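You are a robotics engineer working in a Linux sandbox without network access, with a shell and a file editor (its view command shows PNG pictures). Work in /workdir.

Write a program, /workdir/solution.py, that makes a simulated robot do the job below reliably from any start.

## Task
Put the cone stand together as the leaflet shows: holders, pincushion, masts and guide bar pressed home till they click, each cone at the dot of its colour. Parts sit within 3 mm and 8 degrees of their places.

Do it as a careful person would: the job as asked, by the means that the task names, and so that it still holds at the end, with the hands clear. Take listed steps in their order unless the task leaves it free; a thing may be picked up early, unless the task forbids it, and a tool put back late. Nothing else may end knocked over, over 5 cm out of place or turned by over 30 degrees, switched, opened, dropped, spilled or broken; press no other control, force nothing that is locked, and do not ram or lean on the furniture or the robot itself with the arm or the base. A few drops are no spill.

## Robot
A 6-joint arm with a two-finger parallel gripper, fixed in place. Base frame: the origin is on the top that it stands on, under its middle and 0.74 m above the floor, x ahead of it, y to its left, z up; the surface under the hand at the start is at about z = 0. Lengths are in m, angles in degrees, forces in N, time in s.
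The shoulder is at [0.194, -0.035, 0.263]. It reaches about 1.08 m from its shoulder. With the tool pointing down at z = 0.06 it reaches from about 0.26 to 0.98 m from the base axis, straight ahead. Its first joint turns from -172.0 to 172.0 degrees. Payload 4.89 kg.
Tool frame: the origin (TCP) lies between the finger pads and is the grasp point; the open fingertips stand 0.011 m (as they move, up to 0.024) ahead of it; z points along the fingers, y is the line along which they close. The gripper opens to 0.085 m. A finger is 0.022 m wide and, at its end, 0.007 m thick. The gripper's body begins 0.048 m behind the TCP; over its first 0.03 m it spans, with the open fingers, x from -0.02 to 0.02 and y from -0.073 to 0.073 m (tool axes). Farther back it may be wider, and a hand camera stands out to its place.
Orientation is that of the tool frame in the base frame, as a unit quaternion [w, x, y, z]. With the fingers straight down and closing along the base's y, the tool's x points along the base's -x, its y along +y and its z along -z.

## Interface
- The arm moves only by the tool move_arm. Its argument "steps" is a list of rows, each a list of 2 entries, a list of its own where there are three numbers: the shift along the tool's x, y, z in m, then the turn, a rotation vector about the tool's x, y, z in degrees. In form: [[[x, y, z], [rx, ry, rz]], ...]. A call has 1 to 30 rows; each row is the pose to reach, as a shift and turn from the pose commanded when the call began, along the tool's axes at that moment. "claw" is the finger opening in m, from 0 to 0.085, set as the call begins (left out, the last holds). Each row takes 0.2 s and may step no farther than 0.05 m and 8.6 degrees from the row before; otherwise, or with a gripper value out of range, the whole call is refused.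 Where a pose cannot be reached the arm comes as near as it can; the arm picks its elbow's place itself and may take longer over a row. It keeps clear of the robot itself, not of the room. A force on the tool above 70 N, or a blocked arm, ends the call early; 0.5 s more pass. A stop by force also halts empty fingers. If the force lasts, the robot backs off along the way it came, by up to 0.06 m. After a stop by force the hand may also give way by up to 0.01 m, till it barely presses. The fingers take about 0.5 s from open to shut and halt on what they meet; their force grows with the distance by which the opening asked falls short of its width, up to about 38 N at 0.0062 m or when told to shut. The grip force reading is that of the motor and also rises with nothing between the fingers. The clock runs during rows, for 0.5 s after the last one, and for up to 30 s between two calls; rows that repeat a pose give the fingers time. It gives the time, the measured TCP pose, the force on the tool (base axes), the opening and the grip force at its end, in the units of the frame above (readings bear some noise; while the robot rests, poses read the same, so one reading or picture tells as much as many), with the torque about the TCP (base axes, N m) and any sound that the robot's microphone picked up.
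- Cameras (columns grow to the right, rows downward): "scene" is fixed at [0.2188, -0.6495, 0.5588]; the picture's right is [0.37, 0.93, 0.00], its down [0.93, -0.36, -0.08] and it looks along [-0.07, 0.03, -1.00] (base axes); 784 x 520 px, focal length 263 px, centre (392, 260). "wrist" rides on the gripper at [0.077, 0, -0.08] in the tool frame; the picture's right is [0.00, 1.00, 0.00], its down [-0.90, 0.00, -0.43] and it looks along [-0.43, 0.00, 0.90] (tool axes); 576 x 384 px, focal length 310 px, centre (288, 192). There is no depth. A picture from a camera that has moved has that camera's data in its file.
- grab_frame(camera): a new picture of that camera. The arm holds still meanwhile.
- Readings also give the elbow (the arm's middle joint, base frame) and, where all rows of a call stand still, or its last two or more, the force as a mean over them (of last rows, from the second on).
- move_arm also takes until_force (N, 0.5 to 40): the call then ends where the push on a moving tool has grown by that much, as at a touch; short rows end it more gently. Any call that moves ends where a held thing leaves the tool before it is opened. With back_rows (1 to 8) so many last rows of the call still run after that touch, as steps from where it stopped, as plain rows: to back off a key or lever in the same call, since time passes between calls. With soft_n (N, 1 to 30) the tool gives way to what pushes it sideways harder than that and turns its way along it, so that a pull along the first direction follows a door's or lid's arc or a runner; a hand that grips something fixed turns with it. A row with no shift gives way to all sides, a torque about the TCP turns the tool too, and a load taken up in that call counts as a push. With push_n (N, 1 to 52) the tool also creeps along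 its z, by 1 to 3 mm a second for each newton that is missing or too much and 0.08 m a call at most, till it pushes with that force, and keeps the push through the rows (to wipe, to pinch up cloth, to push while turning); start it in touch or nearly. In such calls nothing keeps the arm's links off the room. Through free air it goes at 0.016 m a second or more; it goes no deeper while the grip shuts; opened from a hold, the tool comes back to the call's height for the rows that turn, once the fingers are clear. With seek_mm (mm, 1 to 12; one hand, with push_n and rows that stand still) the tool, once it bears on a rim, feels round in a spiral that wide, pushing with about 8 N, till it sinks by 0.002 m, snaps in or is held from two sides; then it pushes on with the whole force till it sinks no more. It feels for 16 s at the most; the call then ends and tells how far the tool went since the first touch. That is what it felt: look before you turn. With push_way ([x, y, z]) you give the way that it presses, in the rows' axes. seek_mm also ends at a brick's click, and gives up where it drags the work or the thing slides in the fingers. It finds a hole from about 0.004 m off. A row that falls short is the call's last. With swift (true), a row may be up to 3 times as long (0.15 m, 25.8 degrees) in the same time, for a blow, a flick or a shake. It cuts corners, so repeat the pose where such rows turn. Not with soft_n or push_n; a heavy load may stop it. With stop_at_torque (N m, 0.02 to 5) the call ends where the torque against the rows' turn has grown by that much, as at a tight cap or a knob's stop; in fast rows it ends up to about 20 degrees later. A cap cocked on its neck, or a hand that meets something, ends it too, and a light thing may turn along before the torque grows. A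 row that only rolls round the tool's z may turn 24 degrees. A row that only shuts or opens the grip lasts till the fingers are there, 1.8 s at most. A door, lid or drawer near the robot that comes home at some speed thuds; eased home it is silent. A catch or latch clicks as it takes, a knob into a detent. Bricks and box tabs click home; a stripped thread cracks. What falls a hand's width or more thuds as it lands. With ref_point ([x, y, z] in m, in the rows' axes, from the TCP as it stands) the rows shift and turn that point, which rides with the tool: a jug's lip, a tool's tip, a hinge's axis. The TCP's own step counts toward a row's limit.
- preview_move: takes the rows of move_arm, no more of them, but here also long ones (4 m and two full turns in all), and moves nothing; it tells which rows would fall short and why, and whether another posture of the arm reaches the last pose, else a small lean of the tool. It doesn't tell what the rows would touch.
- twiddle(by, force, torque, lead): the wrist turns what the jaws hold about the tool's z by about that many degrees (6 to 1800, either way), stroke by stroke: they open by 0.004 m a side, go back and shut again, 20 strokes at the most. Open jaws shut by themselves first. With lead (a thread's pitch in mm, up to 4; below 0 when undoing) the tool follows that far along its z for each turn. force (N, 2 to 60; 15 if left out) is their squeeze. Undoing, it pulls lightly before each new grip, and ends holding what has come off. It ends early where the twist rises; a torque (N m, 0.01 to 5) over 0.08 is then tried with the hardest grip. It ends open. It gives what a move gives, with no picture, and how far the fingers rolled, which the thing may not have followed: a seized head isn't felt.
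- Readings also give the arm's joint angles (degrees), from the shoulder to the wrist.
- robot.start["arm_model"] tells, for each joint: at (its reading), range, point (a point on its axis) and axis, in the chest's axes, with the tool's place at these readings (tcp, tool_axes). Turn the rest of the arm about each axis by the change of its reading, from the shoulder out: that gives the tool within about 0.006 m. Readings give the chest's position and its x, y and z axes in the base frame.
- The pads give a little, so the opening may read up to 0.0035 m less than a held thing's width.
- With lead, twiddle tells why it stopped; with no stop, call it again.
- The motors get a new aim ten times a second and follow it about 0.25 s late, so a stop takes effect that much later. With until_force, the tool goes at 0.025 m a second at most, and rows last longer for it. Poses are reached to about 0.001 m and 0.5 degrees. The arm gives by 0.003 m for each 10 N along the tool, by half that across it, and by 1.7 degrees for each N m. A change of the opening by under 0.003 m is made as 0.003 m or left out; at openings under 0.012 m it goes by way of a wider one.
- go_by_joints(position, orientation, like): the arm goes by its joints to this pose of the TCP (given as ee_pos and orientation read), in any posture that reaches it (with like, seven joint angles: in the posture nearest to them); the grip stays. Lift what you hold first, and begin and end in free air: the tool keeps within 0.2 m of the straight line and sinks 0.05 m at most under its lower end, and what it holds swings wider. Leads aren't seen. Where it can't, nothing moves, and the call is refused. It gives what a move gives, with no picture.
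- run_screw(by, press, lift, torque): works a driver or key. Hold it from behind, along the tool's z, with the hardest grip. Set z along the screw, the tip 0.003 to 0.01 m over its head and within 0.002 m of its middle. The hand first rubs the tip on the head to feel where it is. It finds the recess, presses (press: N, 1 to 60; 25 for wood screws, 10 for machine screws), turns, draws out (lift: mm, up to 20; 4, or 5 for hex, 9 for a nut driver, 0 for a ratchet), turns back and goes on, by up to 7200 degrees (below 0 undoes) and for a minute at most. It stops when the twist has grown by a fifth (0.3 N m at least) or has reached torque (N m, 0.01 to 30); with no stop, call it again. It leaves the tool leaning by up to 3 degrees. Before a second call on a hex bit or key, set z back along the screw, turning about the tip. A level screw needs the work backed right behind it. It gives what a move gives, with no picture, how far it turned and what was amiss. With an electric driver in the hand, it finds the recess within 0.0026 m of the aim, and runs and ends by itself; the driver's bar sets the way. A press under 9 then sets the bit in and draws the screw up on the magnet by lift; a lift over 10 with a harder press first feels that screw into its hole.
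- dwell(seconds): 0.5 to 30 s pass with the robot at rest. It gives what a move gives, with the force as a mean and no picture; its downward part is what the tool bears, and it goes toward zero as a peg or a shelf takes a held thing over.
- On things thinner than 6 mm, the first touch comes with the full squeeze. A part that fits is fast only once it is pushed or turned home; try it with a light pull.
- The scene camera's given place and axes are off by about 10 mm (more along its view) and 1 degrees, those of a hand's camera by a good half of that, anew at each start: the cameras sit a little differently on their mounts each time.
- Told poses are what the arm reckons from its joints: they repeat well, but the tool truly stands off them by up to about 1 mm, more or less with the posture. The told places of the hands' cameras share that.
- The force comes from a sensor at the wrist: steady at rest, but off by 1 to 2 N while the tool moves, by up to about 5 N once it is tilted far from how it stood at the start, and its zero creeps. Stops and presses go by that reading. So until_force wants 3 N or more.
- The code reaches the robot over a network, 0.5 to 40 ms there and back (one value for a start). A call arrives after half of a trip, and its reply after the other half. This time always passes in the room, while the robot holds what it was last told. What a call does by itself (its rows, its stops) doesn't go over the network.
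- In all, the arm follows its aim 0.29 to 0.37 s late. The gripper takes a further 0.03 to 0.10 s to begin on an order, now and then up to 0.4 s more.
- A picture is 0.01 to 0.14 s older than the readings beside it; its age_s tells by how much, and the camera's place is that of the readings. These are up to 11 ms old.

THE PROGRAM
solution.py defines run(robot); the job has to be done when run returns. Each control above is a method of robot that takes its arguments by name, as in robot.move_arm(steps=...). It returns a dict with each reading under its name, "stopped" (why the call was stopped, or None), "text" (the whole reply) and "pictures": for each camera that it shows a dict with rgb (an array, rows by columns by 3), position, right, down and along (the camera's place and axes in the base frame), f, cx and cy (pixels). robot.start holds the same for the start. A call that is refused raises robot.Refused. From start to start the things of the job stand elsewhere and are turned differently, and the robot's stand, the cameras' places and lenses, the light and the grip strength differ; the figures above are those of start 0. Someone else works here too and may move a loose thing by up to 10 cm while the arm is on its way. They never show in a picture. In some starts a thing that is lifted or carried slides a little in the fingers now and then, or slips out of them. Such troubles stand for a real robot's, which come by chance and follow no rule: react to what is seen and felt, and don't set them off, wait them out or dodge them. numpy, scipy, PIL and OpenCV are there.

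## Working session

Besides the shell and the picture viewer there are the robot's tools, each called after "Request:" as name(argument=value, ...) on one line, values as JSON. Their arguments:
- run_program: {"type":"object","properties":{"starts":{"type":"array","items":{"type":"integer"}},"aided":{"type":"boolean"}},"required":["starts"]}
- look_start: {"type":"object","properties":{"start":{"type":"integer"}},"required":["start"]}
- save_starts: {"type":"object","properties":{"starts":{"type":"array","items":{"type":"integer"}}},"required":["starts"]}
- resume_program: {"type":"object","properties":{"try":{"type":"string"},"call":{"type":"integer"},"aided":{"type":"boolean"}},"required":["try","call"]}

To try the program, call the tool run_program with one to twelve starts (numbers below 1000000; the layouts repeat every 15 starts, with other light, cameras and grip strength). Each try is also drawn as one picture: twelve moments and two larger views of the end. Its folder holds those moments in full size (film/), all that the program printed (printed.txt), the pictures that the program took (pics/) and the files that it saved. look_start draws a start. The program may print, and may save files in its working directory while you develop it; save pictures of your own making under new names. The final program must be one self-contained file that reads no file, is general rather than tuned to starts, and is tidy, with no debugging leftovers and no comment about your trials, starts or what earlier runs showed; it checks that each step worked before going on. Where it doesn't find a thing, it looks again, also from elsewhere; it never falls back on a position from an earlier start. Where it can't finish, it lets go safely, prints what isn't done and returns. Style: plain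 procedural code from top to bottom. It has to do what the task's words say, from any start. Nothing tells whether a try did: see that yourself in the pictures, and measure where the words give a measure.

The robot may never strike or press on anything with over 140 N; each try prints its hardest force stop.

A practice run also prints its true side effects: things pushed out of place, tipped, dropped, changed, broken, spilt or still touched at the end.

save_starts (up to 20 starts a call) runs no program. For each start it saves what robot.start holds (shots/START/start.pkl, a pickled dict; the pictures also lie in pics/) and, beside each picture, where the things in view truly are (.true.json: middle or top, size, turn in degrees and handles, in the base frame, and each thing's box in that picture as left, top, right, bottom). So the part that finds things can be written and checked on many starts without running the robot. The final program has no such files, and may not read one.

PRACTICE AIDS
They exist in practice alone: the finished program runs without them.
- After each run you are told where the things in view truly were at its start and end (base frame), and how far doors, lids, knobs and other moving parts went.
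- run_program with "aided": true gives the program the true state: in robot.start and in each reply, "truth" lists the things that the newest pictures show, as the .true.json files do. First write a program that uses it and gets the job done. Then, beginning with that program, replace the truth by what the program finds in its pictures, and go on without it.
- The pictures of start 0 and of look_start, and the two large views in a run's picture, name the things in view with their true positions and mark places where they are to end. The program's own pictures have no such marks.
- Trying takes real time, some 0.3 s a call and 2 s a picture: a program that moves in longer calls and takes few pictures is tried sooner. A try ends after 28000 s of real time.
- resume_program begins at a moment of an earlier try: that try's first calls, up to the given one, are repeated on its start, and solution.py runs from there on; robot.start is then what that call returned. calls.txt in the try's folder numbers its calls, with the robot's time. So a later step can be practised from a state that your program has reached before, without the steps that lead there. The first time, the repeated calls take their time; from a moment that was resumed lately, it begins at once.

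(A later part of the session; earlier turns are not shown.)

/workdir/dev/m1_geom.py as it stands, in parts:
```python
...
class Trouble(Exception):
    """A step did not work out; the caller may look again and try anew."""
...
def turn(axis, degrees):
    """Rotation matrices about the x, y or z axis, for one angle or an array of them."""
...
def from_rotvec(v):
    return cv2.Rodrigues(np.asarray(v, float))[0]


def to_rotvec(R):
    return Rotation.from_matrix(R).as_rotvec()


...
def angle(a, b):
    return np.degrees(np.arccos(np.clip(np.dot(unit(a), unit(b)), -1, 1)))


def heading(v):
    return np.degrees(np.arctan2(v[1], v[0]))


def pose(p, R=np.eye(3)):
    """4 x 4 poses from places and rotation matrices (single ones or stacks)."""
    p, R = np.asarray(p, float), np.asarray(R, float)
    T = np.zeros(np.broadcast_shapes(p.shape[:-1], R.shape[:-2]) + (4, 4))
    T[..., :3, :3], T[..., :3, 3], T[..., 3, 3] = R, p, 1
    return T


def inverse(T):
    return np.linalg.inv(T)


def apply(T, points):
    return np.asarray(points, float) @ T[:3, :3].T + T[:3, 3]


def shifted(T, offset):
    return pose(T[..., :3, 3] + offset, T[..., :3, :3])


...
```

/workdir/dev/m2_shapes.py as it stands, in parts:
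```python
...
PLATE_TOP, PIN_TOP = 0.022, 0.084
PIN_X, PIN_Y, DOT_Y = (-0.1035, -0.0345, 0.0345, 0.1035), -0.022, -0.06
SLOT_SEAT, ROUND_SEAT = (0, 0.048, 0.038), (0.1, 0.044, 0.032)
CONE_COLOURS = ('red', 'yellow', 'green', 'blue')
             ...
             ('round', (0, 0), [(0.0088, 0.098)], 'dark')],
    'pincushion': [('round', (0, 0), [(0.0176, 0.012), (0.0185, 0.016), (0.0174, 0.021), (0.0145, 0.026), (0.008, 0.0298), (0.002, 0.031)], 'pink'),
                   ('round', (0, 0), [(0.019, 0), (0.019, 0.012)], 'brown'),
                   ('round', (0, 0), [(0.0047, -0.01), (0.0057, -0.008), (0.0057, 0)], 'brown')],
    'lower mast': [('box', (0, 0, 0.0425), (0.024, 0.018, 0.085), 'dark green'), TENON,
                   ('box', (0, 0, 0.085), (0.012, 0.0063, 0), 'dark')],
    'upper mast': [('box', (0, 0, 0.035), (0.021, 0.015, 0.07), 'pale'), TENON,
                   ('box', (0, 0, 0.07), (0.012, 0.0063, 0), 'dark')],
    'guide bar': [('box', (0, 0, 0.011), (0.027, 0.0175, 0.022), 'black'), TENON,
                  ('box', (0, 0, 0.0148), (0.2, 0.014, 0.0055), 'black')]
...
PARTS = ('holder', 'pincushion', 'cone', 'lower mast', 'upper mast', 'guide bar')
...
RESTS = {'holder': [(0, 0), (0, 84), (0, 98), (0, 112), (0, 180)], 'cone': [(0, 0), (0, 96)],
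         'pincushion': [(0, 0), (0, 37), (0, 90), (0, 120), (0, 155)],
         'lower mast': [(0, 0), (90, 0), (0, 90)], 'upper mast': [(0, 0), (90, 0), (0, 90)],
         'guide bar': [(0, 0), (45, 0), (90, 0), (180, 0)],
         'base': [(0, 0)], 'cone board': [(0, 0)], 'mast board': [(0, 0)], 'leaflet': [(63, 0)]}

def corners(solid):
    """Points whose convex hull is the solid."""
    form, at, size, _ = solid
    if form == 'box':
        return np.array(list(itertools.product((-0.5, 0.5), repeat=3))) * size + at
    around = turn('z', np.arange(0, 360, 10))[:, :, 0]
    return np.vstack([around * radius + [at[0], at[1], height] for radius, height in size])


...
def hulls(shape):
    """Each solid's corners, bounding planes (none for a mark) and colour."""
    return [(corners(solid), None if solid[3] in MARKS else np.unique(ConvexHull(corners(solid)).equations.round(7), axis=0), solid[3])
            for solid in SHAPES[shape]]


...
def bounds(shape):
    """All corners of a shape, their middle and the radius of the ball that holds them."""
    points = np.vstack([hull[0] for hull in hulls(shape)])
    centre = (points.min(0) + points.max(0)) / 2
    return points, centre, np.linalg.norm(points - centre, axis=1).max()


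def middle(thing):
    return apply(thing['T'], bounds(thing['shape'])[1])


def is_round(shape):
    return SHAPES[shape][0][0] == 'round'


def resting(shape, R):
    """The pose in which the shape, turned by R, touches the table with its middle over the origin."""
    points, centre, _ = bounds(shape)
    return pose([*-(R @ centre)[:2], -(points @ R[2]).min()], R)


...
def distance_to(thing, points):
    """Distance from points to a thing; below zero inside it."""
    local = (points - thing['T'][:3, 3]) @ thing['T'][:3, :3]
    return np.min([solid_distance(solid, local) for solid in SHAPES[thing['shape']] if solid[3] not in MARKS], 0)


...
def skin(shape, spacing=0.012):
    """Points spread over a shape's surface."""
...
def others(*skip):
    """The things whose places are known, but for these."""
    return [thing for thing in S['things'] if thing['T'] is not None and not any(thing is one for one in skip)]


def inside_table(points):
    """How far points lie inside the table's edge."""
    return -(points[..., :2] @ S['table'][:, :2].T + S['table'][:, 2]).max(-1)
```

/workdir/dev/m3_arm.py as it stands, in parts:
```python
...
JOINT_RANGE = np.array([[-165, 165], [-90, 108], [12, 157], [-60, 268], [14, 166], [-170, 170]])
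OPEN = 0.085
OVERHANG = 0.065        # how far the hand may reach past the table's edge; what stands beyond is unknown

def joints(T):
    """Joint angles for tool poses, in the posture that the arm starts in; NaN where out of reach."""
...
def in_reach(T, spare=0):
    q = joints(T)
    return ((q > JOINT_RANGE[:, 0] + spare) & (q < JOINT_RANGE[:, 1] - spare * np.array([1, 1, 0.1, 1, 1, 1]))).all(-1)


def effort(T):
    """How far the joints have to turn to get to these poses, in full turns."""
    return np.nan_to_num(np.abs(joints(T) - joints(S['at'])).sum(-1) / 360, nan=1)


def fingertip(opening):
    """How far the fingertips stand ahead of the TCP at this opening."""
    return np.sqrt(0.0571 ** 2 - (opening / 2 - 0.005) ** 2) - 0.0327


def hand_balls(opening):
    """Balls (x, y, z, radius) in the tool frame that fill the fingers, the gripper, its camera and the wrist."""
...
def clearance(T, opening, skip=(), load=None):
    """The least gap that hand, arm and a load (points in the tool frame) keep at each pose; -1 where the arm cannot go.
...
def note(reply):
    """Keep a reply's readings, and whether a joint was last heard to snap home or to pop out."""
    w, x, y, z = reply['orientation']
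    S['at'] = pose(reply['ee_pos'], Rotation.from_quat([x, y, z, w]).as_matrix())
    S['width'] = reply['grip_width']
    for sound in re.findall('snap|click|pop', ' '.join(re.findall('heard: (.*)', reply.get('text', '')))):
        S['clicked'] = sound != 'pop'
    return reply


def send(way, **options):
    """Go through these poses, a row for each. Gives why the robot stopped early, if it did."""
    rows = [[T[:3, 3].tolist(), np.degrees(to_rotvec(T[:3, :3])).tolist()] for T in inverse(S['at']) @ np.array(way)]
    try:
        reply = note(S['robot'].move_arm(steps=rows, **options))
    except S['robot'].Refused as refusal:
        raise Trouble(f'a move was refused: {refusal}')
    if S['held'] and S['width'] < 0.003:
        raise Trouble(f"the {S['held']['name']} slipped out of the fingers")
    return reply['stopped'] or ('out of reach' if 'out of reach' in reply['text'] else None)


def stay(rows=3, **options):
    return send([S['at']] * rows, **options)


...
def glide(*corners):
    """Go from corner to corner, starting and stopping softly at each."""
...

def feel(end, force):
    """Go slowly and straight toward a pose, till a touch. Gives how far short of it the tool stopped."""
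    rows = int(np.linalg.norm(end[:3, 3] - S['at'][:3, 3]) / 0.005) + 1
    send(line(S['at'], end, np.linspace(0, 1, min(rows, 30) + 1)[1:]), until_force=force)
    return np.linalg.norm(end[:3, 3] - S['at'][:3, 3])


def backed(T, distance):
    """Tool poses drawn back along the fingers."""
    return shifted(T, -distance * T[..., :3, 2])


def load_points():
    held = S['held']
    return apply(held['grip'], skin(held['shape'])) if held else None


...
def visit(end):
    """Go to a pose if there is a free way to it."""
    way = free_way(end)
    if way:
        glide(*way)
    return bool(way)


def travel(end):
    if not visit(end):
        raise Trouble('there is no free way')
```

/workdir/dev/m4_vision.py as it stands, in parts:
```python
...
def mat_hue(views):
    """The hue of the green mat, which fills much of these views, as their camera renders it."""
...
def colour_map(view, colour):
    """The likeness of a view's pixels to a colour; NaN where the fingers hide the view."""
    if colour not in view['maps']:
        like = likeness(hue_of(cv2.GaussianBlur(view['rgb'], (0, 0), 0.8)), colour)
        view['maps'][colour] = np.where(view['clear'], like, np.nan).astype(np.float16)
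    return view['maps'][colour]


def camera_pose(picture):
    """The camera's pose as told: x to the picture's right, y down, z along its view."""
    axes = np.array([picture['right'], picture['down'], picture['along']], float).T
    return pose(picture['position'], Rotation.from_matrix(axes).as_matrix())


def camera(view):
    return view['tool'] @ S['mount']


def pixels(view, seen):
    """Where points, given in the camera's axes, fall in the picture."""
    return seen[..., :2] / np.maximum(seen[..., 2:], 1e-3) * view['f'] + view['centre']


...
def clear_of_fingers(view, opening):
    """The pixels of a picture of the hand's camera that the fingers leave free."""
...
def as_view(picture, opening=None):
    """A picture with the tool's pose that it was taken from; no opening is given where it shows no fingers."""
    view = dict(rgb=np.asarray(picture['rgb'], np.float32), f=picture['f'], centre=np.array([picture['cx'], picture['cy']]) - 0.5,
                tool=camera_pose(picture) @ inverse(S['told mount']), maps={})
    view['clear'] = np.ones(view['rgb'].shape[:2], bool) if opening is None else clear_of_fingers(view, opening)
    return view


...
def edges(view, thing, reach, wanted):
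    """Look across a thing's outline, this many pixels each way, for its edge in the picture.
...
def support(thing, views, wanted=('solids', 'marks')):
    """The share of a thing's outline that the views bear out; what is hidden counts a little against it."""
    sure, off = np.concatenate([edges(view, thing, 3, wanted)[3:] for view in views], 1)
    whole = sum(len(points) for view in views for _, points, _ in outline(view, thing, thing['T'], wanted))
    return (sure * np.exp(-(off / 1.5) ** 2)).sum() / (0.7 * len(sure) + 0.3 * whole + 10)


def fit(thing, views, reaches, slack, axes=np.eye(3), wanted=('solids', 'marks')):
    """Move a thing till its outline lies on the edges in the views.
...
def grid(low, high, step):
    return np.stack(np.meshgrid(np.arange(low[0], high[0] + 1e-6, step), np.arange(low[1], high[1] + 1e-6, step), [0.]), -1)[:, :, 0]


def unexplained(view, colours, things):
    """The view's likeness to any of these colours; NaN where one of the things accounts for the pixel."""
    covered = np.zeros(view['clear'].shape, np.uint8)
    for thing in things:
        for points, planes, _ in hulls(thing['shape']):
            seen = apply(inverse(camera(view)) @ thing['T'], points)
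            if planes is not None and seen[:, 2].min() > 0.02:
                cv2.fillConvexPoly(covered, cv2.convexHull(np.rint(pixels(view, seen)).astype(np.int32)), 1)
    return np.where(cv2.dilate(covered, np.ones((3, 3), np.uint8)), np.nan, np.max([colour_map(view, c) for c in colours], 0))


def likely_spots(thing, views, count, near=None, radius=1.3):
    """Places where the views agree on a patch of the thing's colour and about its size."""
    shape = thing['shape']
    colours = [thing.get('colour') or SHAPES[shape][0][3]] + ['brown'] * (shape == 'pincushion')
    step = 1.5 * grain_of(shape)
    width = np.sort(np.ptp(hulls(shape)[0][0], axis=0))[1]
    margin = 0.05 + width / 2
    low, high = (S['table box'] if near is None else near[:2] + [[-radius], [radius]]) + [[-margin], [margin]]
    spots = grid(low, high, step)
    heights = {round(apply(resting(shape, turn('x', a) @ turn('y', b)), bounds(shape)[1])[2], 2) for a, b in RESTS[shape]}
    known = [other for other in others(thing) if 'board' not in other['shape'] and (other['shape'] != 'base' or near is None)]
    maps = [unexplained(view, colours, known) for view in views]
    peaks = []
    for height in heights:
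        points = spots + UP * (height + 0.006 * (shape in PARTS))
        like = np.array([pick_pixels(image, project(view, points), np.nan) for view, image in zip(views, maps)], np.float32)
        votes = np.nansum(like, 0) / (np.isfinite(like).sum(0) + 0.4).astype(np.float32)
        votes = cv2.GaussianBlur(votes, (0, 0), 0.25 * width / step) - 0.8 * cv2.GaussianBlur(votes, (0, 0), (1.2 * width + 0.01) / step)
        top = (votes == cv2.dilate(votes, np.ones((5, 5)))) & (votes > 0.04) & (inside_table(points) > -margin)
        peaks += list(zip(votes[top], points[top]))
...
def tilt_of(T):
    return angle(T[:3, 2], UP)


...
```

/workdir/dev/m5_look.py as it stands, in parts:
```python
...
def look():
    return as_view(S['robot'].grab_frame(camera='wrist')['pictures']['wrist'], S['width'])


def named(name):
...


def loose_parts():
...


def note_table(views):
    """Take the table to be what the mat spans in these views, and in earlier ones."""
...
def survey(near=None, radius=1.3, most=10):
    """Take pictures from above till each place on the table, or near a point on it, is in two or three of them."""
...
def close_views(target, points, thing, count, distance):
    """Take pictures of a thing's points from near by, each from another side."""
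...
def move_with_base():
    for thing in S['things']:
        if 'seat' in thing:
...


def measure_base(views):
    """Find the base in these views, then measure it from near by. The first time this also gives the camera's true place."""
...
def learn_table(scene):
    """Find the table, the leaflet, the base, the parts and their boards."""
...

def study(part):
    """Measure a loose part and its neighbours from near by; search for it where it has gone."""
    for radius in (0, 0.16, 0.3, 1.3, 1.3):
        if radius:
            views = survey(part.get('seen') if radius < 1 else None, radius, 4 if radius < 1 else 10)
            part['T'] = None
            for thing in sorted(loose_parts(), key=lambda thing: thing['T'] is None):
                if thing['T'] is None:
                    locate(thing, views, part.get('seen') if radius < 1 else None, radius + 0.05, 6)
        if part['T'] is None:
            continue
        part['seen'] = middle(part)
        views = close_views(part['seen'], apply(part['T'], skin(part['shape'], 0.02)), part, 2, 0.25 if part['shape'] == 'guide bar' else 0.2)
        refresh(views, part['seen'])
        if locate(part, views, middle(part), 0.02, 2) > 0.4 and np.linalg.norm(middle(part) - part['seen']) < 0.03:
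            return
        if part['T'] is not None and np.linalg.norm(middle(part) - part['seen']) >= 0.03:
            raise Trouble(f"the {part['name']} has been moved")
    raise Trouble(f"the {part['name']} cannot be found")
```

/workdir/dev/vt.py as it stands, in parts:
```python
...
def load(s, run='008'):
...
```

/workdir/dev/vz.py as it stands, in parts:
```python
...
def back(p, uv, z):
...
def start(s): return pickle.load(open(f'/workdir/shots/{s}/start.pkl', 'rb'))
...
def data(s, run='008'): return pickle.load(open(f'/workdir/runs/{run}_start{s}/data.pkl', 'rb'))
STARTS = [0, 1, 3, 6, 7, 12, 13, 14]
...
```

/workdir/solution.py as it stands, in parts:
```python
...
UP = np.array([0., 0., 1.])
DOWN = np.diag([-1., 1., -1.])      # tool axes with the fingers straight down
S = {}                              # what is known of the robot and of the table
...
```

```bash
cd /workdir/dev && cat > m6_plan.py <<'EOF'


# ---------------------------------------------------------------- choosing grips and places

# Where a part may be gripped, the best first: a point of it, the axis along which the fingers close, and its width there.
GRIPS = {'holder': [((0, 0, 0.022), 'y', 0.033)],
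         'cone': [((0, 0, 0.058), 'y', 0.047), ((0, 0, 0.042), 'y', 0.05), ((0, 0, 0.074), 'y', 0.044)],
         'pincushion': [((0, 0, 0.012), 'y', 0.038)],
         'lower mast': [((0, 0, 0.065), 'y', 0.018), ((0, 0, 0.065), 'x', 0.024)],
         'upper mast': [((0, 0, 0.05), 'y', 0.015), ((0, 0, 0.05), 'x', 0.021)],
         'guide bar': [((0, 0, 0.015), 'y', 0.0175)] + [((x, 0, 0.015), 'y', 0.014) for x in (0.03, -0.03, 0.055, -0.055, 0.075, -0.075)]
         + [((x, 0, 0.015), 'z', 0.0055) for x in (0.055, -0.055)]}
# How far above its seat a part first meets its pin or hole, and how far the hand may lean while it puts the part in.
ENTRY = {'holder': PIN_TOP - PLATE_TOP, 'cone': PIN_TOP - PLATE_TOP, 'pincushion': 0.01, 'lower mast': 0.013, 'upper mast': 0.013, 'guide bar': 0.013}
LEAN = {'holder': 21, 'cone': 21, 'pincushion': 61, 'lower mast': 76, 'upper mast': 76, 'guide bar': 125}
APPROACH, HOVER, TIGHT, ROOMY = 0.07, 0.012, 0.004, 0.012


def twins(shape, T):
    """The poses in which a part looks just as it does at T."""
    spins = heading(T[2, :2]) + np.arange(0, 360, 15) if is_round(shape) else np.array([0, 180])
    return T @ pose([0, 0, 0], turn('z', spins))


def seats(part):
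    """The free seats of a part, in the base's frame."""
    if part['shape'] == 'holder':
        taken = [thing['seat'][0, 3] for thing in S['things'] if thing['shape'] == 'holder' and 'seat' in thing]
        places = [(x, PIN_Y, PLATE_TOP) for x in PIN_X if x not in taken]
    elif part['shape'] == 'cone':
        places = [(PIN_X[S['dots'].index(part['colour'])], PIN_Y, PLATE_TOP)]
    elif part['shape'] == 'pincushion':
        places = [ROUND_SEAT]
    else:
        places = [SLOT_SEAT + UP * {'lower mast': 0, 'upper mast': 0.085, 'guide bar': 0.155}[part['shape']]]
    return np.concatenate([twins(part['shape'], pose(place)) for place in places])


def spare_places(part, near):
    """Poses in which a part could rest on free spots of the mat, and how little each is liked."""
    shape = part['shape']
    spots = grid(*S['table box'], 0.02).reshape(-1, 3)
    free = np.min([inside_table(spots) - 0.02] + [distance_to(thing, spots + 0.01 * UP) for thing in others(part)], 0)
    reach = np.linalg.norm(spots, axis=1)
    merit = np.minimum(free, 0.13) - 0.3 * np.abs(reach - reach.clip(0.5, 0.72)) - 0.04 * np.linalg.norm(spots - near, axis=1)
    merit += S['rng'].uniform(0, 0.005, len(spots))
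    rests = [turn('x', a) @ turn('y', b) for a, b in RESTS[shape] if (a, b) in STEADY[shape]]
    poses = []
    for _ in range(2):
        spot = spots[merit.argmax()]
        merit -= np.linalg.norm(spots - spot, axis=1) < 0.08
        poses += [shifted(resting(shape, turn('z', yaw) @ R @ turn('z', flip)), spot)
                  for R in rests for yaw in range(0, 360, 30) for flip in (0, 180)]
    return np.array(poses), np.array([tilt_of(T) / 15 for T in poses])


@functools.cache
def grip_poses(shape, point, axis, width, opening):
    """Tool poses, in a part's frame, for one of its grips from all sides; and how little each is liked."""
    frame = {'x': turn('z', 90), 'y': np.eye(3), 'z': turn('x', 90)}[axis]
    balls, itself = hand_balls(opening), dict(shape=shape, T=np.eye(4))
    poses, dislike = [], []
    for pitch, flip, depth in itertools.product(range(0, 181, 10), (0, 180), (0.01, 0.0055, 0.002)):
        G = backed(pose(point, frame @ turn('y', pitch) @ DOWN @ turn('z', flip)), fingertip(width) - depth)
        if (distance_to(itself, apply(G, balls[:, :3])) - balls[:, 3]).min() > 0.002:
            poses.append(G)
            dislike.append((0.01 - depth) * 100)
    return np.reshape(poses, (-1, 4, 4)), np.array(dislike)


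def awkwardness(T, part, width, opening, rise, lean):
    """How awkward it is to take or leave a part with the tool at these poses; infinite where it cannot be done."""
    stack, T = T.shape[:-2], T.reshape(-1, 4, 4)
    tilt = np.degrees(np.arccos((-T[:, 2, 2]).clip(-1, 1)))
    gap = np.where((tilt < lean) & in_reach(T, 2), ROOMY, -1.)
    checks = [(T, opening), (T, width), (shifted(T, rise * UP), width)] + [(backed(T, APPROACH * share), opening) for share in (1, 0.3, 0.6)]
    for poses, fingers in checks:
        good = gap > TIGHT
        gap[good] = np.minimum(gap[good], clearance(poses[good], fingers, [part]))
    cost = 3 * (ROOMY - gap) / ROOMY + (tilt / 50) ** 2 + tilt / 100 + 0.5 * ~in_reach(T, 12) + 0.2 * effort(T)
    return np.where(gap > TIGHT, cost, np.inf).reshape(stack)


def best_grip(part, goals, dislike, rise, lean):
    """The best way to take a part so that it can be left at one of the goals: its pose, the tool's pose on it, the width and the opening."""
    shape, least, best = part['shape'], np.inf, None
    same = twins(shape, part['T'])
    for (rank, (point, axis, width)), play in itertools.product(enumerate(GRIPS[shape]), (0.008, 0.0045)):
        handicap = 0.4 * np.sqrt(rank) + 20 * abs(point[0]) + (play < 0.008)
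        if handicap > least:
            continue
        opening = width + 2 * play
        G, cost = grip_poses(shape, point, axis, width, opening)
        taking = awkwardness(same[:, None] @ G, part, width, opening, 0.02, 80) + 1.5 * np.abs((same[:, None] @ G)[..., 2, 1])
        taking += S['rng'].uniform(0, 0.01 + 0.5 * part['failures'], taking.shape)
        cost = cost + handicap + taking.min(0)
        for k in np.flatnonzero(np.isfinite(cost))[np.argsort(cost[np.isfinite(cost)])]:
            if cost[k] + np.min(dislike) > least:
                break
            total = cost[k] + (awkwardness(goals @ G[k], part, width, width + 0.01, rise, lean) + dislike).min()
            if total < least:
                least, best = total, (same[taking[:, k].argmin()], G[k], width, opening)
    return best


def best_goal(part, goals, dislike, rise, lean):
    """Which of the goals suits the held part best."""
    cost = awkwardness(goals @ inverse(part['grip']), part, S['width'], S['width'] + 0.01, rise, lean) + dislike
    if not np.isfinite(cost.min()):
        raise Trouble(f"the {part['name']} cannot be left anywhere as it is held")
    return cost.argmin()
EOF
python3 - <<'EOF'
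import re
p='/workdir/dev/m2_shapes.py'; s=open(p).read()
s=s.replace("""

def corners(solid):""","""# The rests in which a part may be put down on the bare mat.
STEADY = {'holder': [(0, 0), (0, 98)], 'cone': [(0, 0), (0, 96)], 'pincushion': [(0, 37), (0, 120)],
          'lower mast': [(90, 0)], 'upper mast': [(90, 0)], 'guide bar': [(45, 0), (90, 0), (180, 0)]}


def corners(solid):""",1)
open(p,'w').write(s)
p='/workdir/dev/m6_plan.py'; s=open(p).read()
s=s.replace("for a, b in RESTS[shape] if (a, b) in STEADY[shape]]","for a, b in STEADY[shape]]")
open(p,'w').write(s)
EOF
sed -n 40,52p m2_shapes.py
cat > m7_handle.py <<'EOF'


# ---------------------------------------------------------------- handling the parts

def set_fingers(opening):
    if abs(S['width'] - opening) > 0.002:
        stay(1, claw=opening)


def take(part, T, G, width, opening):
    """Pick a part up, which lies at T, with the tool at G on it."""
    part['T'] = T
    set_fingers(opening)
    travel(backed(T @ G, APPROACH))
    before, view = middle(part), look()
    fit(part, [view], (5, 3, 2), [2, 2, 0.5, 0.5, 0.5, 1])
    moved = support(part, [view]) < 0.25 or np.linalg.norm(middle(part) - before) > 0.0025
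    part['T'] = T
    if moved and np.linalg.norm(part.get('doubted', UP) - before) > 0.003:
        part['doubted'] = before
        raise Trouble(f"the {part['name']} is not where it was")
    if feel(T @ G, 6) > 0.003:
        glide(backed(T @ G, APPROACH))
        raise Trouble(f"the fingers met something on their way to the {part['name']}")
    stay(1, claw=0)
    if not 0.75 * width - 0.0025 < S['width'] < width + 0.005:
        let_go(opening)
        raise Trouble(f"the fingers missed the {part['name']}")
    part['grip'], part['T'], S['held'] = inverse(G), None, part
    on_base = distance_to(named('base'), T[:3, 3]) < 0.005
    glide(shifted(S['at'], UP * (ENTRY[part['shape']] + 0.01 if on_base else 0.02)))


def let_go(opening):
    """Open the fingers and draw them back."""
    if S['held']:
        S['held']['T'], S['held'] = S['at'] @ S['held']['grip'], None
    stay(1, claw=min(opening, OPEN))
    glide(backed(S['at'], APPROACH))


def check_grip(view):
    """Measure how the held part sits in the fingers; it may have slid."""
    part, tool = S['held'], view['tool']
    view = dict(view, clear=clear_of_fingers(view, S['width']), maps={})
    slides = [(0, 0, 0)] + list(itertools.product((-0.007, 0, 0.007), (0, 0.007, 0.014), (-15, 0, 15)))
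    best = (0, part['grip'])
    for k, (x, z, pitch) in enumerate(slides):
        part['T'] = tool @ pose([x, 0, z], turn('y', pitch)) @ part['grip']
        fit(part, [view], (9, 6, 3, 2), [3, 0.5, 3, 2, 5, 1], tool[:3, :3])
        best = max(best, (support(part, [view]) - 0.05 * (k > 0), inverse(tool) @ part['T']), key=lambda pair: pair[0])
        if best[0] > 0.55:
            break
    part['T'] = None
    if best[0] > 0.25:
        part['grip'] = best[1]


def base_stayed(view):
    """Whether a view shows the base where it is thought to be; if so its place is brought up to date."""
    base = named('base')
    before = base['T']
    fit(base, [view], (5, 3, 2), [1.5, 1.5, 0.1, 0.01, 0.01, 0.3], wanted=['marks'])
    sure, off = edges(view, base, 3, ('solids', 'marks'))[3:]
    if (sure * np.exp(-(off / 2) ** 2)).sum() < 0.25 * len(sure):
        base['T'] = before
        return False
    move_with_base()
    return True


def height_over(T):
    return S['at'][2, 3] - T[2, 3]


def snapped(since):
    return S['sounds'][since:][-1:] == ['snap']


def push_home(home, most, since):
    """Push down ever harder, till a snap is heard or the tool has got past its home pose."""
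    force = 10
    while not snapped(since) and force <= most and height_over(home) > -0.003:
        before = S['at']
        stay(3, push_n=force, push_way=(-S['at'][2, :3]).tolist())
        force += 7 * (height_over(before) > -0.002)


def press(part):
    """Press a part that stands in its seat home with the fingertips."""
    shape, since = part['shape'], len(S['sounds'])
    opening = 0.012 if shape == 'holder' else 0       # a holder's pin comes up between the fingers
    top = apply(part['T'], UP * bounds(shape)[0][:, 2].max())
    rise = ENTRY[shape] + HOVER
    T = backed(pose(top, twins(shape, part['T'])[:, :3, :3] @ DOWN), fingertip(opening))
    home = T[awkwardness(shifted(T, HOVER * UP), part, opening, opening, rise, 10).argmin()]
    set_fingers(opening)
    travel(shifted(home, rise * UP))
    feel(shifted(home, -0.001 * UP), 4)
    push_home(home, 52, since)
    glide(shifted(S['at'], (rise + 0.03 - height_over(home)) * UP))


def line_up(part):
    """Carry the held part over a seat and set it right by the camera. Gives the seat and the tool's pose with the part home."""
    base, rise, free = named('base'), ENTRY[part['shape']] + HOVER, seats(part)
    for sure in (False, False, True):
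        seat = free[best_goal(part, base['T'] @ free, 0, rise, LEAN[part['shape']] + 15)]
        travel(shifted(base['T'] @ seat @ inverse(part['grip']), (rise + 0.015) * UP))
        view, before = look(), base['T']
        check_grip(view)
        if base_stayed(view) or sure:
            break
        measure_base(survey(middle(base), 0.25, 5))
        if np.abs(base['T'] - before).max() < 0.003:
            break
    home = min(twins(part['shape'], base['T'] @ seat) @ inverse(part['grip']), key=lambda T: np.abs(T - S['at'])[:3, :3].sum())
    travel(shifted(home, (rise - 0.005) * UP))
    return seat, home


def put_in(part):
    """Put the held part in its seat, and push it home unless it is a cone."""
    shape, rim = part['shape'], ENTRY[part['shape']] - 0.003
    for _ in range(3):
        seat, home = line_up(part)
        since = len(S['sounds'])
        feel(home, 4)
        if height_over(home) > rim and shape != 'cone':
            stay(3, push_n=8, seek_mm=5, push_way=(-S['at'][2, :3]).tolist())
        if snapped(since) or height_over(home) < (0.004 if shape == 'cone' else rim):
            break
        glide(shifted(S['at'], (ENTRY[shape] + HOVER - height_over(home)) * UP))
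    else:
        raise Trouble(f"the {part['name']} does not go into its seat")
    if shape != 'cone':
        straight = angle(home[:3, 2], -UP) < 25 and np.linalg.norm((inverse(part['grip']))[:2, 3]) < 0.012
        push_home(home, 52 if shape == 'holder' else 24 if straight else 10, since)
    let_go(S['width'] + 0.012)
    part['seat'] = seat
    move_with_base()
    for _ in range(2):
        if shape != 'cone' and not snapped(since):
            press(part)
    if not (in_place(part, [look()]) or in_place(part, views_of(part)) if shape == 'cone' else snapped(since)):
        del part['seat']
        raise Trouble(f"the {part['name']} is not home")


def in_place(part, views):
    """Whether the views show a part in its seat."""
    seat = part['T']
    fit(part, views, (6, 4, 2), [3, 3, 3, 2, 2, 2])
    good = support(part, views) > 0.25 and np.linalg.norm(part['T'][:3, 3] - seat[:3, 3]) < 0.003 and angle(part['T'][:3, 2], UP) < 5
    part['T'] = seat
    return good


def put_down(part, goals, dislike):
    """Leave the held part in one of these poses on the mat."""
    goal = goals[best_goal(part, goals, dislike, 0.03, 85)]
    travel(shifted(goal @ inverse(part['grip']), 0.04 * UP))
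    check_grip(look())
    T = goal @ inverse(part['grip'])
    travel(shifted(T, 0.012 * UP))
    feel(shifted(T, -0.004 * UP), 3, 0.002)
    let_go(S['width'] + 0.016)
EOF
cat > m8_job.py <<'EOF'


# ---------------------------------------------------------------- the job

def begin(robot):
    S.clear()
    S.update(robot=robot, held=None, sounds=[], calibrated=False, rng=np.random.default_rng(1))
    note(robot.start)
    S['mount'] = S['told mount'] = inverse(S['at']) @ camera_pose(robot.start['pictures']['wrist'])
    S['first view'] = as_view(robot.start['pictures']['wrist'], OPEN)
    kinds = [dict(name=name, shape=name) for name in ('robot stand', 'leaflet', 'base')] + [dict(name='board', shape='cone board')] * 2
    kinds += [dict(name=f'{colour} cone', shape='cone', colour=colour) for colour in CONE_COLOURS]
    kinds += [dict(name=name, shape=name) for name in ['pincushion', 'lower mast', 'upper mast'] + ['holder'] * 4 + ['guide bar']]
    S['things'] = [dict(kind, T=None, failures=0) for kind in kinds]
    named('robot stand')['T'] = np.eye(4)


def move_aside(part):
    """Take a part to a free spot, and turn it as near to upright as the arm can. Tells whether there was a way to."""
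    goals, dislike = spare_places(part, middle(part))
    grip = best_grip(part, goals, dislike, 0.03, 80)
    if grip:
        take(part, *grip)
        put_down(part, goals, dislike)
    return bool(grip)


def advance(part):
    """Bring a loose part a step nearer to its seat: put it in, or set it up for a better grip, or make room around it."""
    shape = part['shape']
    study(part)
    grip = best_grip(part, named('base')['T'] @ seats(part), 0, ENTRY[shape] + HOVER, LEAN[shape])
    if grip:
        take(part, *grip)
        put_in(part)
    elif not move_aside(part):
        near = [thing for thing in loose_parts() if thing is not part and thing['T'] is not None]
        for neighbour in sorted(near, key=lambda thing: distance_to(thing, middle(part)))[:2]:
            if distance_to(neighbour, middle(part)) < 0.12:
                study(neighbour)
                if move_aside(neighbour):
                    return
        raise Trouble(f"there is no way to grip the {part['name']}")


def free_hand():
    """After trouble: put down what is still held, or note where it fell."""
    part = S['held']
    if not part:
        return
    part['seen'] = S['at'][:3, 3] * [1, 1, 0]
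    try:
        stay(1)
        put_down(part, *spare_places(part, part['seen']))
    except Trouble:
        if S['held'] and S['width'] > EMPTY:
            lowest = apply(S['at'], load_points())[:, 2].min()
            feel(shifted(S['at'], -lowest * UP), 4)
            let_go(S['width'] + 0.016)
        S['held'] = None


def assemble():
    """Put the loose parts in, in the leaflet's order."""
    for shape in PARTS:
        for _ in range(30):
            waiting = [part for part in loose_parts() if part['shape'] == shape]
            if not waiting:
                break
            part = min(waiting, key=lambda part: (part['T'] is None, part['failures'], part['T'] is not None and tilt_of(part['T']) > 5))
            if part['failures'] > 6:
                return
            try:
                advance(part)
            except Trouble as trouble:
                print(f'Trying again: {trouble}.')
                part['failures'] += 1
                free_hand()
        else:
            return


def stand_clear():
    """Lift the hand well away from everything."""
    for height in (0.3, 0.2, 0.1, 0.05):
        if visit(shifted(S['at'], UP * height)):
            break


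def run(robot):
    begin(robot)
    try:
        learn_table(as_view(robot.start['pictures']['scene']))
        assemble()
        stand_clear()
    except Trouble as trouble:
        print(f'Giving up: {trouble}.')
    left = [part['name'] for part in loose_parts()]
    print(f"Not done: {', '.join(left)}." if left else 'The cone stand is put together.')
EOF
python3 - <<'EOF'
p='/workdir/dev/m3_arm.py'; s=open(p).read()
s=s.replace('''    """Keep a reply's readings, and whether a joint was last heard to snap home or to pop out."""''','''    """Keep a reply's readings, and the sounds of parts that snap home or pop out."""''')
s=s.replace('''    for sound in re.findall('snap|click|pop', ' '.join(re.findall('heard: (.*)', reply.get('text', '')))):
        S['clicked'] = sound != 'pop'
''','''    heard = ' '.join(re.findall('heard: (.*)', reply.get('text', '')))
    S['sounds'] += re.findall('snap|pop', heard.replace('click', 'snap'))
''')
s=s.replace("OPEN = 0.085\n","OPEN, EMPTY = 0.085, 0.0015     # finger openings\n").replace("S['width'] < 0.003","S['width'] < EMPTY")
s=s.replace('''def feel(end, force):''','''def feel(end, force, step=0.005):''').replace("/ 0.005) + 1\n    send(line","/ step) + 1\n    send(line")
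open(p,'w').write(s)
p='/workdir/dev/m5_look.py'; s=open(p).read()
s=s.replace('''    return as_view(S['robot'].grab_frame(camera='wrist')['pictures']['wrist'], S['width'])
''','''    """A new view from the hand's camera, in which a held part counts as hiding what is behind it."""
    view = as_view(S['robot'].grab_frame(camera='wrist')['pictures']['wrist'], S['width'])
    if S['held']:
        view['clear'] &= ~covered(view, [dict(S['held'], T=view['tool'] @ S['held']['grip'])], 21)
    return view
''')
s=s.replace('''def study(part):
    """Measure a loose part and its neighbours from near by; search for it where it has gone."""
''','''def views_of(part):
    set_fingers(OPEN)
    return close_views(middle(part), apply(part['T'], skin(part['shape'], 0.02)), part, 2, 0.25 if part['shape'] == 'guide bar' else 0.2)


def study(part):
    """Measure a loose part and its neighbours from near by; search for it where it has gone."""
''')
s=s.replace('''        views = close_views(part['seen'], apply(part['T'], skin(part['shape'], 0.02)), part, 2, 0.25 if part['shape'] == 'guide bar' else 0.2)
''','''        views = views_of(part)
''')
open(p,'w').write(s)
p='/workdir/dev/m4_vision.py'; s=open(p).read()
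a=s.index('def unexplained'); b=s.index('def likely_spots')
s=s[:a]+'''def covered(view, things, spread):
    """The pixels of a view that these things cover, and a rim around them."""
    mask = np.zeros(view['clear'].shape, np.uint8)
    for thing in things:
        for points, planes, _ in hulls(thing['shape']):
            seen = apply(inverse(camera(view)) @ thing['T'], points)
            if planes is not None and seen[:, 2].min() > 0.02:
                cv2.fillConvexPoly(mask, cv2.convexHull(np.rint(pixels(view, seen)).astype(np.int32)), 1)
    return cv2.dilate(mask, np.ones((spread, spread), np.uint8)) > 0


'''+s[b:]
s=s.replace("maps = [unexplained(view, colours, known) for view in views]","maps = [np.where(covered(view, known, 3), np.nan, np.max([colour_map(view, c) for c in colours], 0)) for view in views]")
open(p,'w').write(s)
EOF
```

```text
                    ('round', (0.06, 0), [(0.07, 0.1), (0.07, 0.33)], None),
                    ('round', (-0.085, -0.17), [(0.035, 0.1), (0.035, 1.0)], None)],
}
MARKS = ('dark', 'bright')
PARTS = ('holder', 'pincushion', 'cone', 'lower mast', 'upper mast', 'guide bar')
# How each shape may rest, as (tilt about its x axis, tilt about its y axis).
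RESTS = {'holder': [(0, 0), (0, 84), (0, 98), (0, 112), (0, 180)], 'cone': [(0, 0), (0, 96)],
         'pincushion': [(0, 0), (0, 37), (0, 90), (0, 120), (0, 155)],
         'lower mast': [(0, 0), (90, 0), (0, 90)], 'upper mast': [(0, 0), (90, 0), (0, 90)],
         'guide bar': [(0, 0), (45, 0), (90, 0), (180, 0)],
         'base': [(0, 0)], 'cone board': [(0, 0)], 'mast board': [(0, 0)], 'leaflet': [(63, 0)]}
# The rests in which a part may be put down on the bare mat.
STEADY = {'holder': [(0, 0), (0, 98)], 'cone': [(0, 0), (0, 96)], 'pincushion': [(0, 37), (0, 120)],
```

```bash
cd /workdir/dev && cat > p1.py <<'EOF'
from vz import *
import time, sys, glob
for f in sorted(glob.glob('/workdir/dev/m[1-8]_*.py')): exec(open(f).read())
np.set_printoptions(suppress=True, linewidth=200, precision=3)
class Fake:
    class Refused(Exception): pass
    def __init__(s, st): s.start = st; s.T = None; s.w = 0.085; s.calls = 0; s.rows = 0; s.worst = 1
    def move_arm(s, steps, claw=None, **o):
        T0 = S['at']; prev = T0; s.calls += 1; s.rows += len(steps); assert 1 <= len(steps) <= 30
        for sh, rv in steps:
            T = T0 @ pose(sh, from_rotvec(np.radians(rv)))
            d = np.linalg.norm(T[:3, 3] - prev[:3, 3]); a = np.degrees(np.linalg.norm(to_rotvec(prev[:3, :3].T @ T[:3, :3])))
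            if d > 0.05 or a > 8.6: raise s.Refused('row %.3f %.1f' % (d, a))
            if not in_reach(T): print('   OUT', joints(T))
            prev = T
        if claw is not None: s.w = claw if claw > 0 or not S.get('gw') else S.pop('gw')
        q = Rotation.from_matrix(T[:3, :3]).as_quat()
        return dict(ee_pos=T[:3, 3], orientation=[q[3], *q[:3]], grip_width=s.w, stopped=None, text='heard: snap' if o.get('push_n', 0) > 15 else '')
def truth(s):
    th = {}
    for c in ('scene', 'wrist'):
        for t in json.load(open(f'/workdir/shots/{s}/pics/000_{c}.true.json'))['things']: th[(t['name'], tuple(t['centre']))] = t
    return list(th.values())
def tname(t): return {'holder': 'cone holder', 'cone': t.get('colour', '') + ' overlock', 'base': 'stand base'}.get(t['shape'], t['shape'])
def setup(s, seed):
    rng = np.random.default_rng(seed); st = start(s); R = Fake(st); begin(R); S['calibrated'] = True; S['dots'] = CONE_COLOURS
    sc = as_view(st['pictures']['scene']); S['mat'] = mat_hue([sc]); note_table([sc])
    if s in STARTS:
        d = data(s); V = [as_view(l['pic'], l['width']) for l in d['log'][:8]]; S['mat'] = mat_hue(V); note_table(V)
    else:
        d = data(1 if s == 11 else 0); V = [as_view(l['pic'], l['width']) for l in d['log'][:8]]; S['mat'] = mat_hue(V); note_table(V)
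    tr = truth(s); ref = truth(1 if s in (1, 11) else 0)
    for t in S['things'][1:]:
        if t['name'] == 'board': continue
        c = [u for u in tr if tname(t) in u['name']] or [u for u in ref if tname(t) in u['name']]
        u = c[0]
        if u in tr: tr.remove(u)
        Rm = turn('z', rng.uniform(0, 360) if u['tilt'] else u['yaw']) @ turn('y', u['tilt'])
        if t['shape'] == 'leaflet': Rm = turn('z', u['yaw']) @ turn('x', 63)
        t['T'] = pose(np.array(u['centre']) - Rm @ bounds(t['shape'])[1], Rm)
    b1, b2 = [t for t in S['things'] if t['name'] == 'board']; bar = named('guide bar')['T']
    b2['shape'] = 'mast board'; out = bar[:3, 1] * np.sign(bar[:3, 1] @ (middle(named('lower mast')) - bar[:3, 3]))
    b2['T'] = pose((bar[:3, 3] + out * 0.09) * [1, 1, 0], bar[:3, :3])
    b1['T'] = pose([0.26, -0.765, 0], turn('z', 90)) if s not in (1, 11) else pose([0.18, 0.29, 0])
    return R
study = lambda part: None
look = lambda: None
check_grip = lambda v: None
base_stayed = lambda v: True
in_place = lambda p, v: True
fit = lambda *a, **k: None
support = lambda *a: 1
_take, _put_in, _put_down = take, put_in, put_down
def tl(T): return round(angle(T[:3, 2], -UP))
def take(part, T, G, width, opening):
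    S['gw'] = width; P = T @ G
    S['line'] = '%-11s t%3d pick %2d roll %2d gap %4.1f at %s op %.0f' % (part['name'], tilt_of(T), tl(P), np.degrees(np.arcsin(abs(P[2, 1]))), 1000 * min(clearance(P, o, [part])[0] for o in (width, opening)), np.round(apply(G, UP * fingertip(width)) * 1000), (opening - width) * 500)
    _take(part, T, G, width, opening)
_let_go = let_go
def let_go(o):
    if S['held']:
        g = 1000 * clearance(S['at'], o, [])[0]
        if VERB or g < 9 or tl(S['at']) > 0 or 'pick  0' not in S['line']: print('  ', S['line'], '-> %2d gap %.1f tilt %d' % (tl(S['at']), g, tilt_of(S['at'] @ S['held']['grip'])))
    _let_go(o)
VERB = False
if __name__ == '__main__':
  for s in [int(a) for a in sys.argv[1:]] or range(15):
    R = setup(s, s); t0 = time.time(); print('start', s)
    assemble(); stand_clear()
    print('   left', [p['name'] for p in loose_parts()], 'calls', R.calls, 'rows', R.rows, '%.0f s' % (time.time() - t0))
EOF
timeout 550 python3 p1.py 0 12
```

```text
start 0
   holder      t 98 pick  2 roll  0 gap 18.2 at [-5.  0. 23.] op 8 ->  2 gap 13.9 tilt 98
   holder      t 98 pick 38 roll  0 gap  4.4 at [-2.  0. 21.] op 8 -> 60 gap 17.2 tilt 0
   holder      t 99 pick 39 roll  0 gap 13.0 at [-2.  0. 21.] op 8 -> 60 gap 17.2 tilt 0
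   green cone  t 96 pick 15 roll 14 gap 16.0 at [-5.  0. 43.] op 8 ->  4 gap 31.4 tilt 96
   green cone  t 96 pick 36 roll  0 gap 11.4 at [-5.  0. 55.] op 8 -> 60 gap 20.7 tilt 0
   lower mast  t  0 pick 10 roll  0 gap 58.3 at [-2.  0. 55.] op 8 -> 10 gap 27.1 tilt 0
   upper mast  t  0 pick 20 roll  0 gap 58.3 at [-3.  0. 41.] op 8 -> 20 gap 37.7 tilt 0
Trying again: there is no way to grip the guide bar.
Trying again: there is no way to grip the guide bar.
Trying again: there is no way to grip the guide bar.
Trying again: there is no way to grip the guide bar.
Trying again: there is no way to grip the guide bar.
Trying again: there is no way to grip the guide bar.
Trying again: there is no way to grip the guide bar.
   left ['guide bar'] calls 180 rows 1582 25 s
start 12
   holder      t 99 pick 39 roll  0 gap 13.0 at [-2.  0. 21.] op 8 -> 60 gap 17.2 tilt 0
   holder      t 99 pick  1 roll  0 gap 18.6 at [-5.  0. 23.] op 8 ->  2 gap 13.9 tilt 98
   holder      t 98 pick  2 roll  0 gap 16.3 at [-2.  0. 22.] op 8 ->  2 gap 20.9 tilt 98
   holder      t 98 pick  2 roll  0 gap 16.3 at [-2.  0. 22.] op 8 ->  2 gap 20.9 tilt 98
   holder      t 98 pick  2 roll  0 gap 16.3 at [-2.  0. 22.] op 8 ->  2 gap 20.9 tilt 98
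   holder      t 98 pick  2 roll  0 gap 16.3 at [-2.  0. 22.] op 8 ->  2 gap 20.9 tilt 98
   holder      t 98 pick  2 roll  0 gap 16.3 at [-2.  0. 22.] op 8 ->  2 gap 20.9 tilt 98
   holder      t 98 pick  2 roll  0 gap 16.3 at [-2.  0. 22.] op 8 ->  2 gap 20.9 tilt 98
   holder      t 98 pick  2 roll  0 gap 16.3 at [-2.  0. 22.] op 8 ->  2 gap 20.9 tilt 98
   holder      t 98 pick  2 roll  0 gap 16.3 at [-2.  0. 22.] op 8 ->  2 gap 20.9 tilt 98
   holder      t 98 pick  2 roll  0 gap 16.3 at [-2.  0. 22.] op 8 ->  2 gap 20.9 tilt 98
   holder      t 98 pick  2 roll  0 gap 16.3 at [-2.  0. 22.] op 8 ->  2 gap 20.9 tilt 98
   holder      t 98 pick  2 roll  0 gap 16.3 at [-2.  0. 22.] op 8 ->  2 gap 20.9 tilt 98
   holder      t 98 pick  2 roll  0 gap 16.3 at [-2.  0. 22.] op 8 ->  2 gap 20.9 tilt 98
   holder      t 98 pick  2 roll  0 gap 16.3 at [-2.  0. 22.] op 8 ->  2 gap 20.9 tilt 98
   holder      t 98 pick  2 roll  0 gap 16.3 at [-2.  0. 22.] op 8 ->  2 gap 20.9 tilt 98
   holder      t 98 pick  2 roll  0 gap 16.3 at [-2.  0. 22.] op 8 ->  2 gap 20.9 tilt 98
   holder      t 98 pick  2 roll  0 gap 16.3 at [-2.  0. 22.] op 8 ->  2 gap 20.9 tilt 98
   holder      t 98 pick  2 roll  0 gap 16.3 at [-2.  0. 22.] op 8 ->  2 gap 20.9 tilt 98
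   holder      t 98 pick  2 roll  0 gap 16.3 at [-2.  0. 22.] op 8 ->  2 gap 20.9 tilt 98
   holder      t 98 pick  2 roll  0 gap 16.3 at [-2.  0. 22.] op 8 ->  2 gap 20.9 tilt 98
   holder      t 98 pick  2 roll  0 gap 16.3 at [-2.  0. 22.] op 8 ->  2 gap 20.9 tilt 98
   holder      t 98 pick  2 roll  0 gap 16.3 at [-2.  0. 22.] op 8 ->  2 gap 20.9 tilt 98
   holder      t 98 pick  2 roll  0 gap 16.3 at [-2.  0. 22.] op 8 ->  2 gap 20.9 tilt 98
   holder      t 98 pick  2 roll  0 gap 16.3 at [-2.  0. 22.] op 8 ->  2 gap 20.9 tilt 98
   holder      t 98 pick  2 roll  0 gap 16.3 at [-2.  0. 22.] op 8 ->  2 gap 20.9 tilt 98
   holder      t 98 pick  2 roll  0 gap 16.3 at [-2.  0. 22.] op 8 ->  2 gap 20.9 tilt 98
   holder      t 98 pick  2 roll  0 gap 16.3 at [-2.  0. 22.] op 8 ->  2 gap 20.9 tilt 98
   left ['red cone', 'yellow cone', 'green cone', 'blue cone', 'pincushion', 'lower mast', 'upper mast', 'holder', 'holder', 'guide bar'] calls 282 rows 1629 42 s
```

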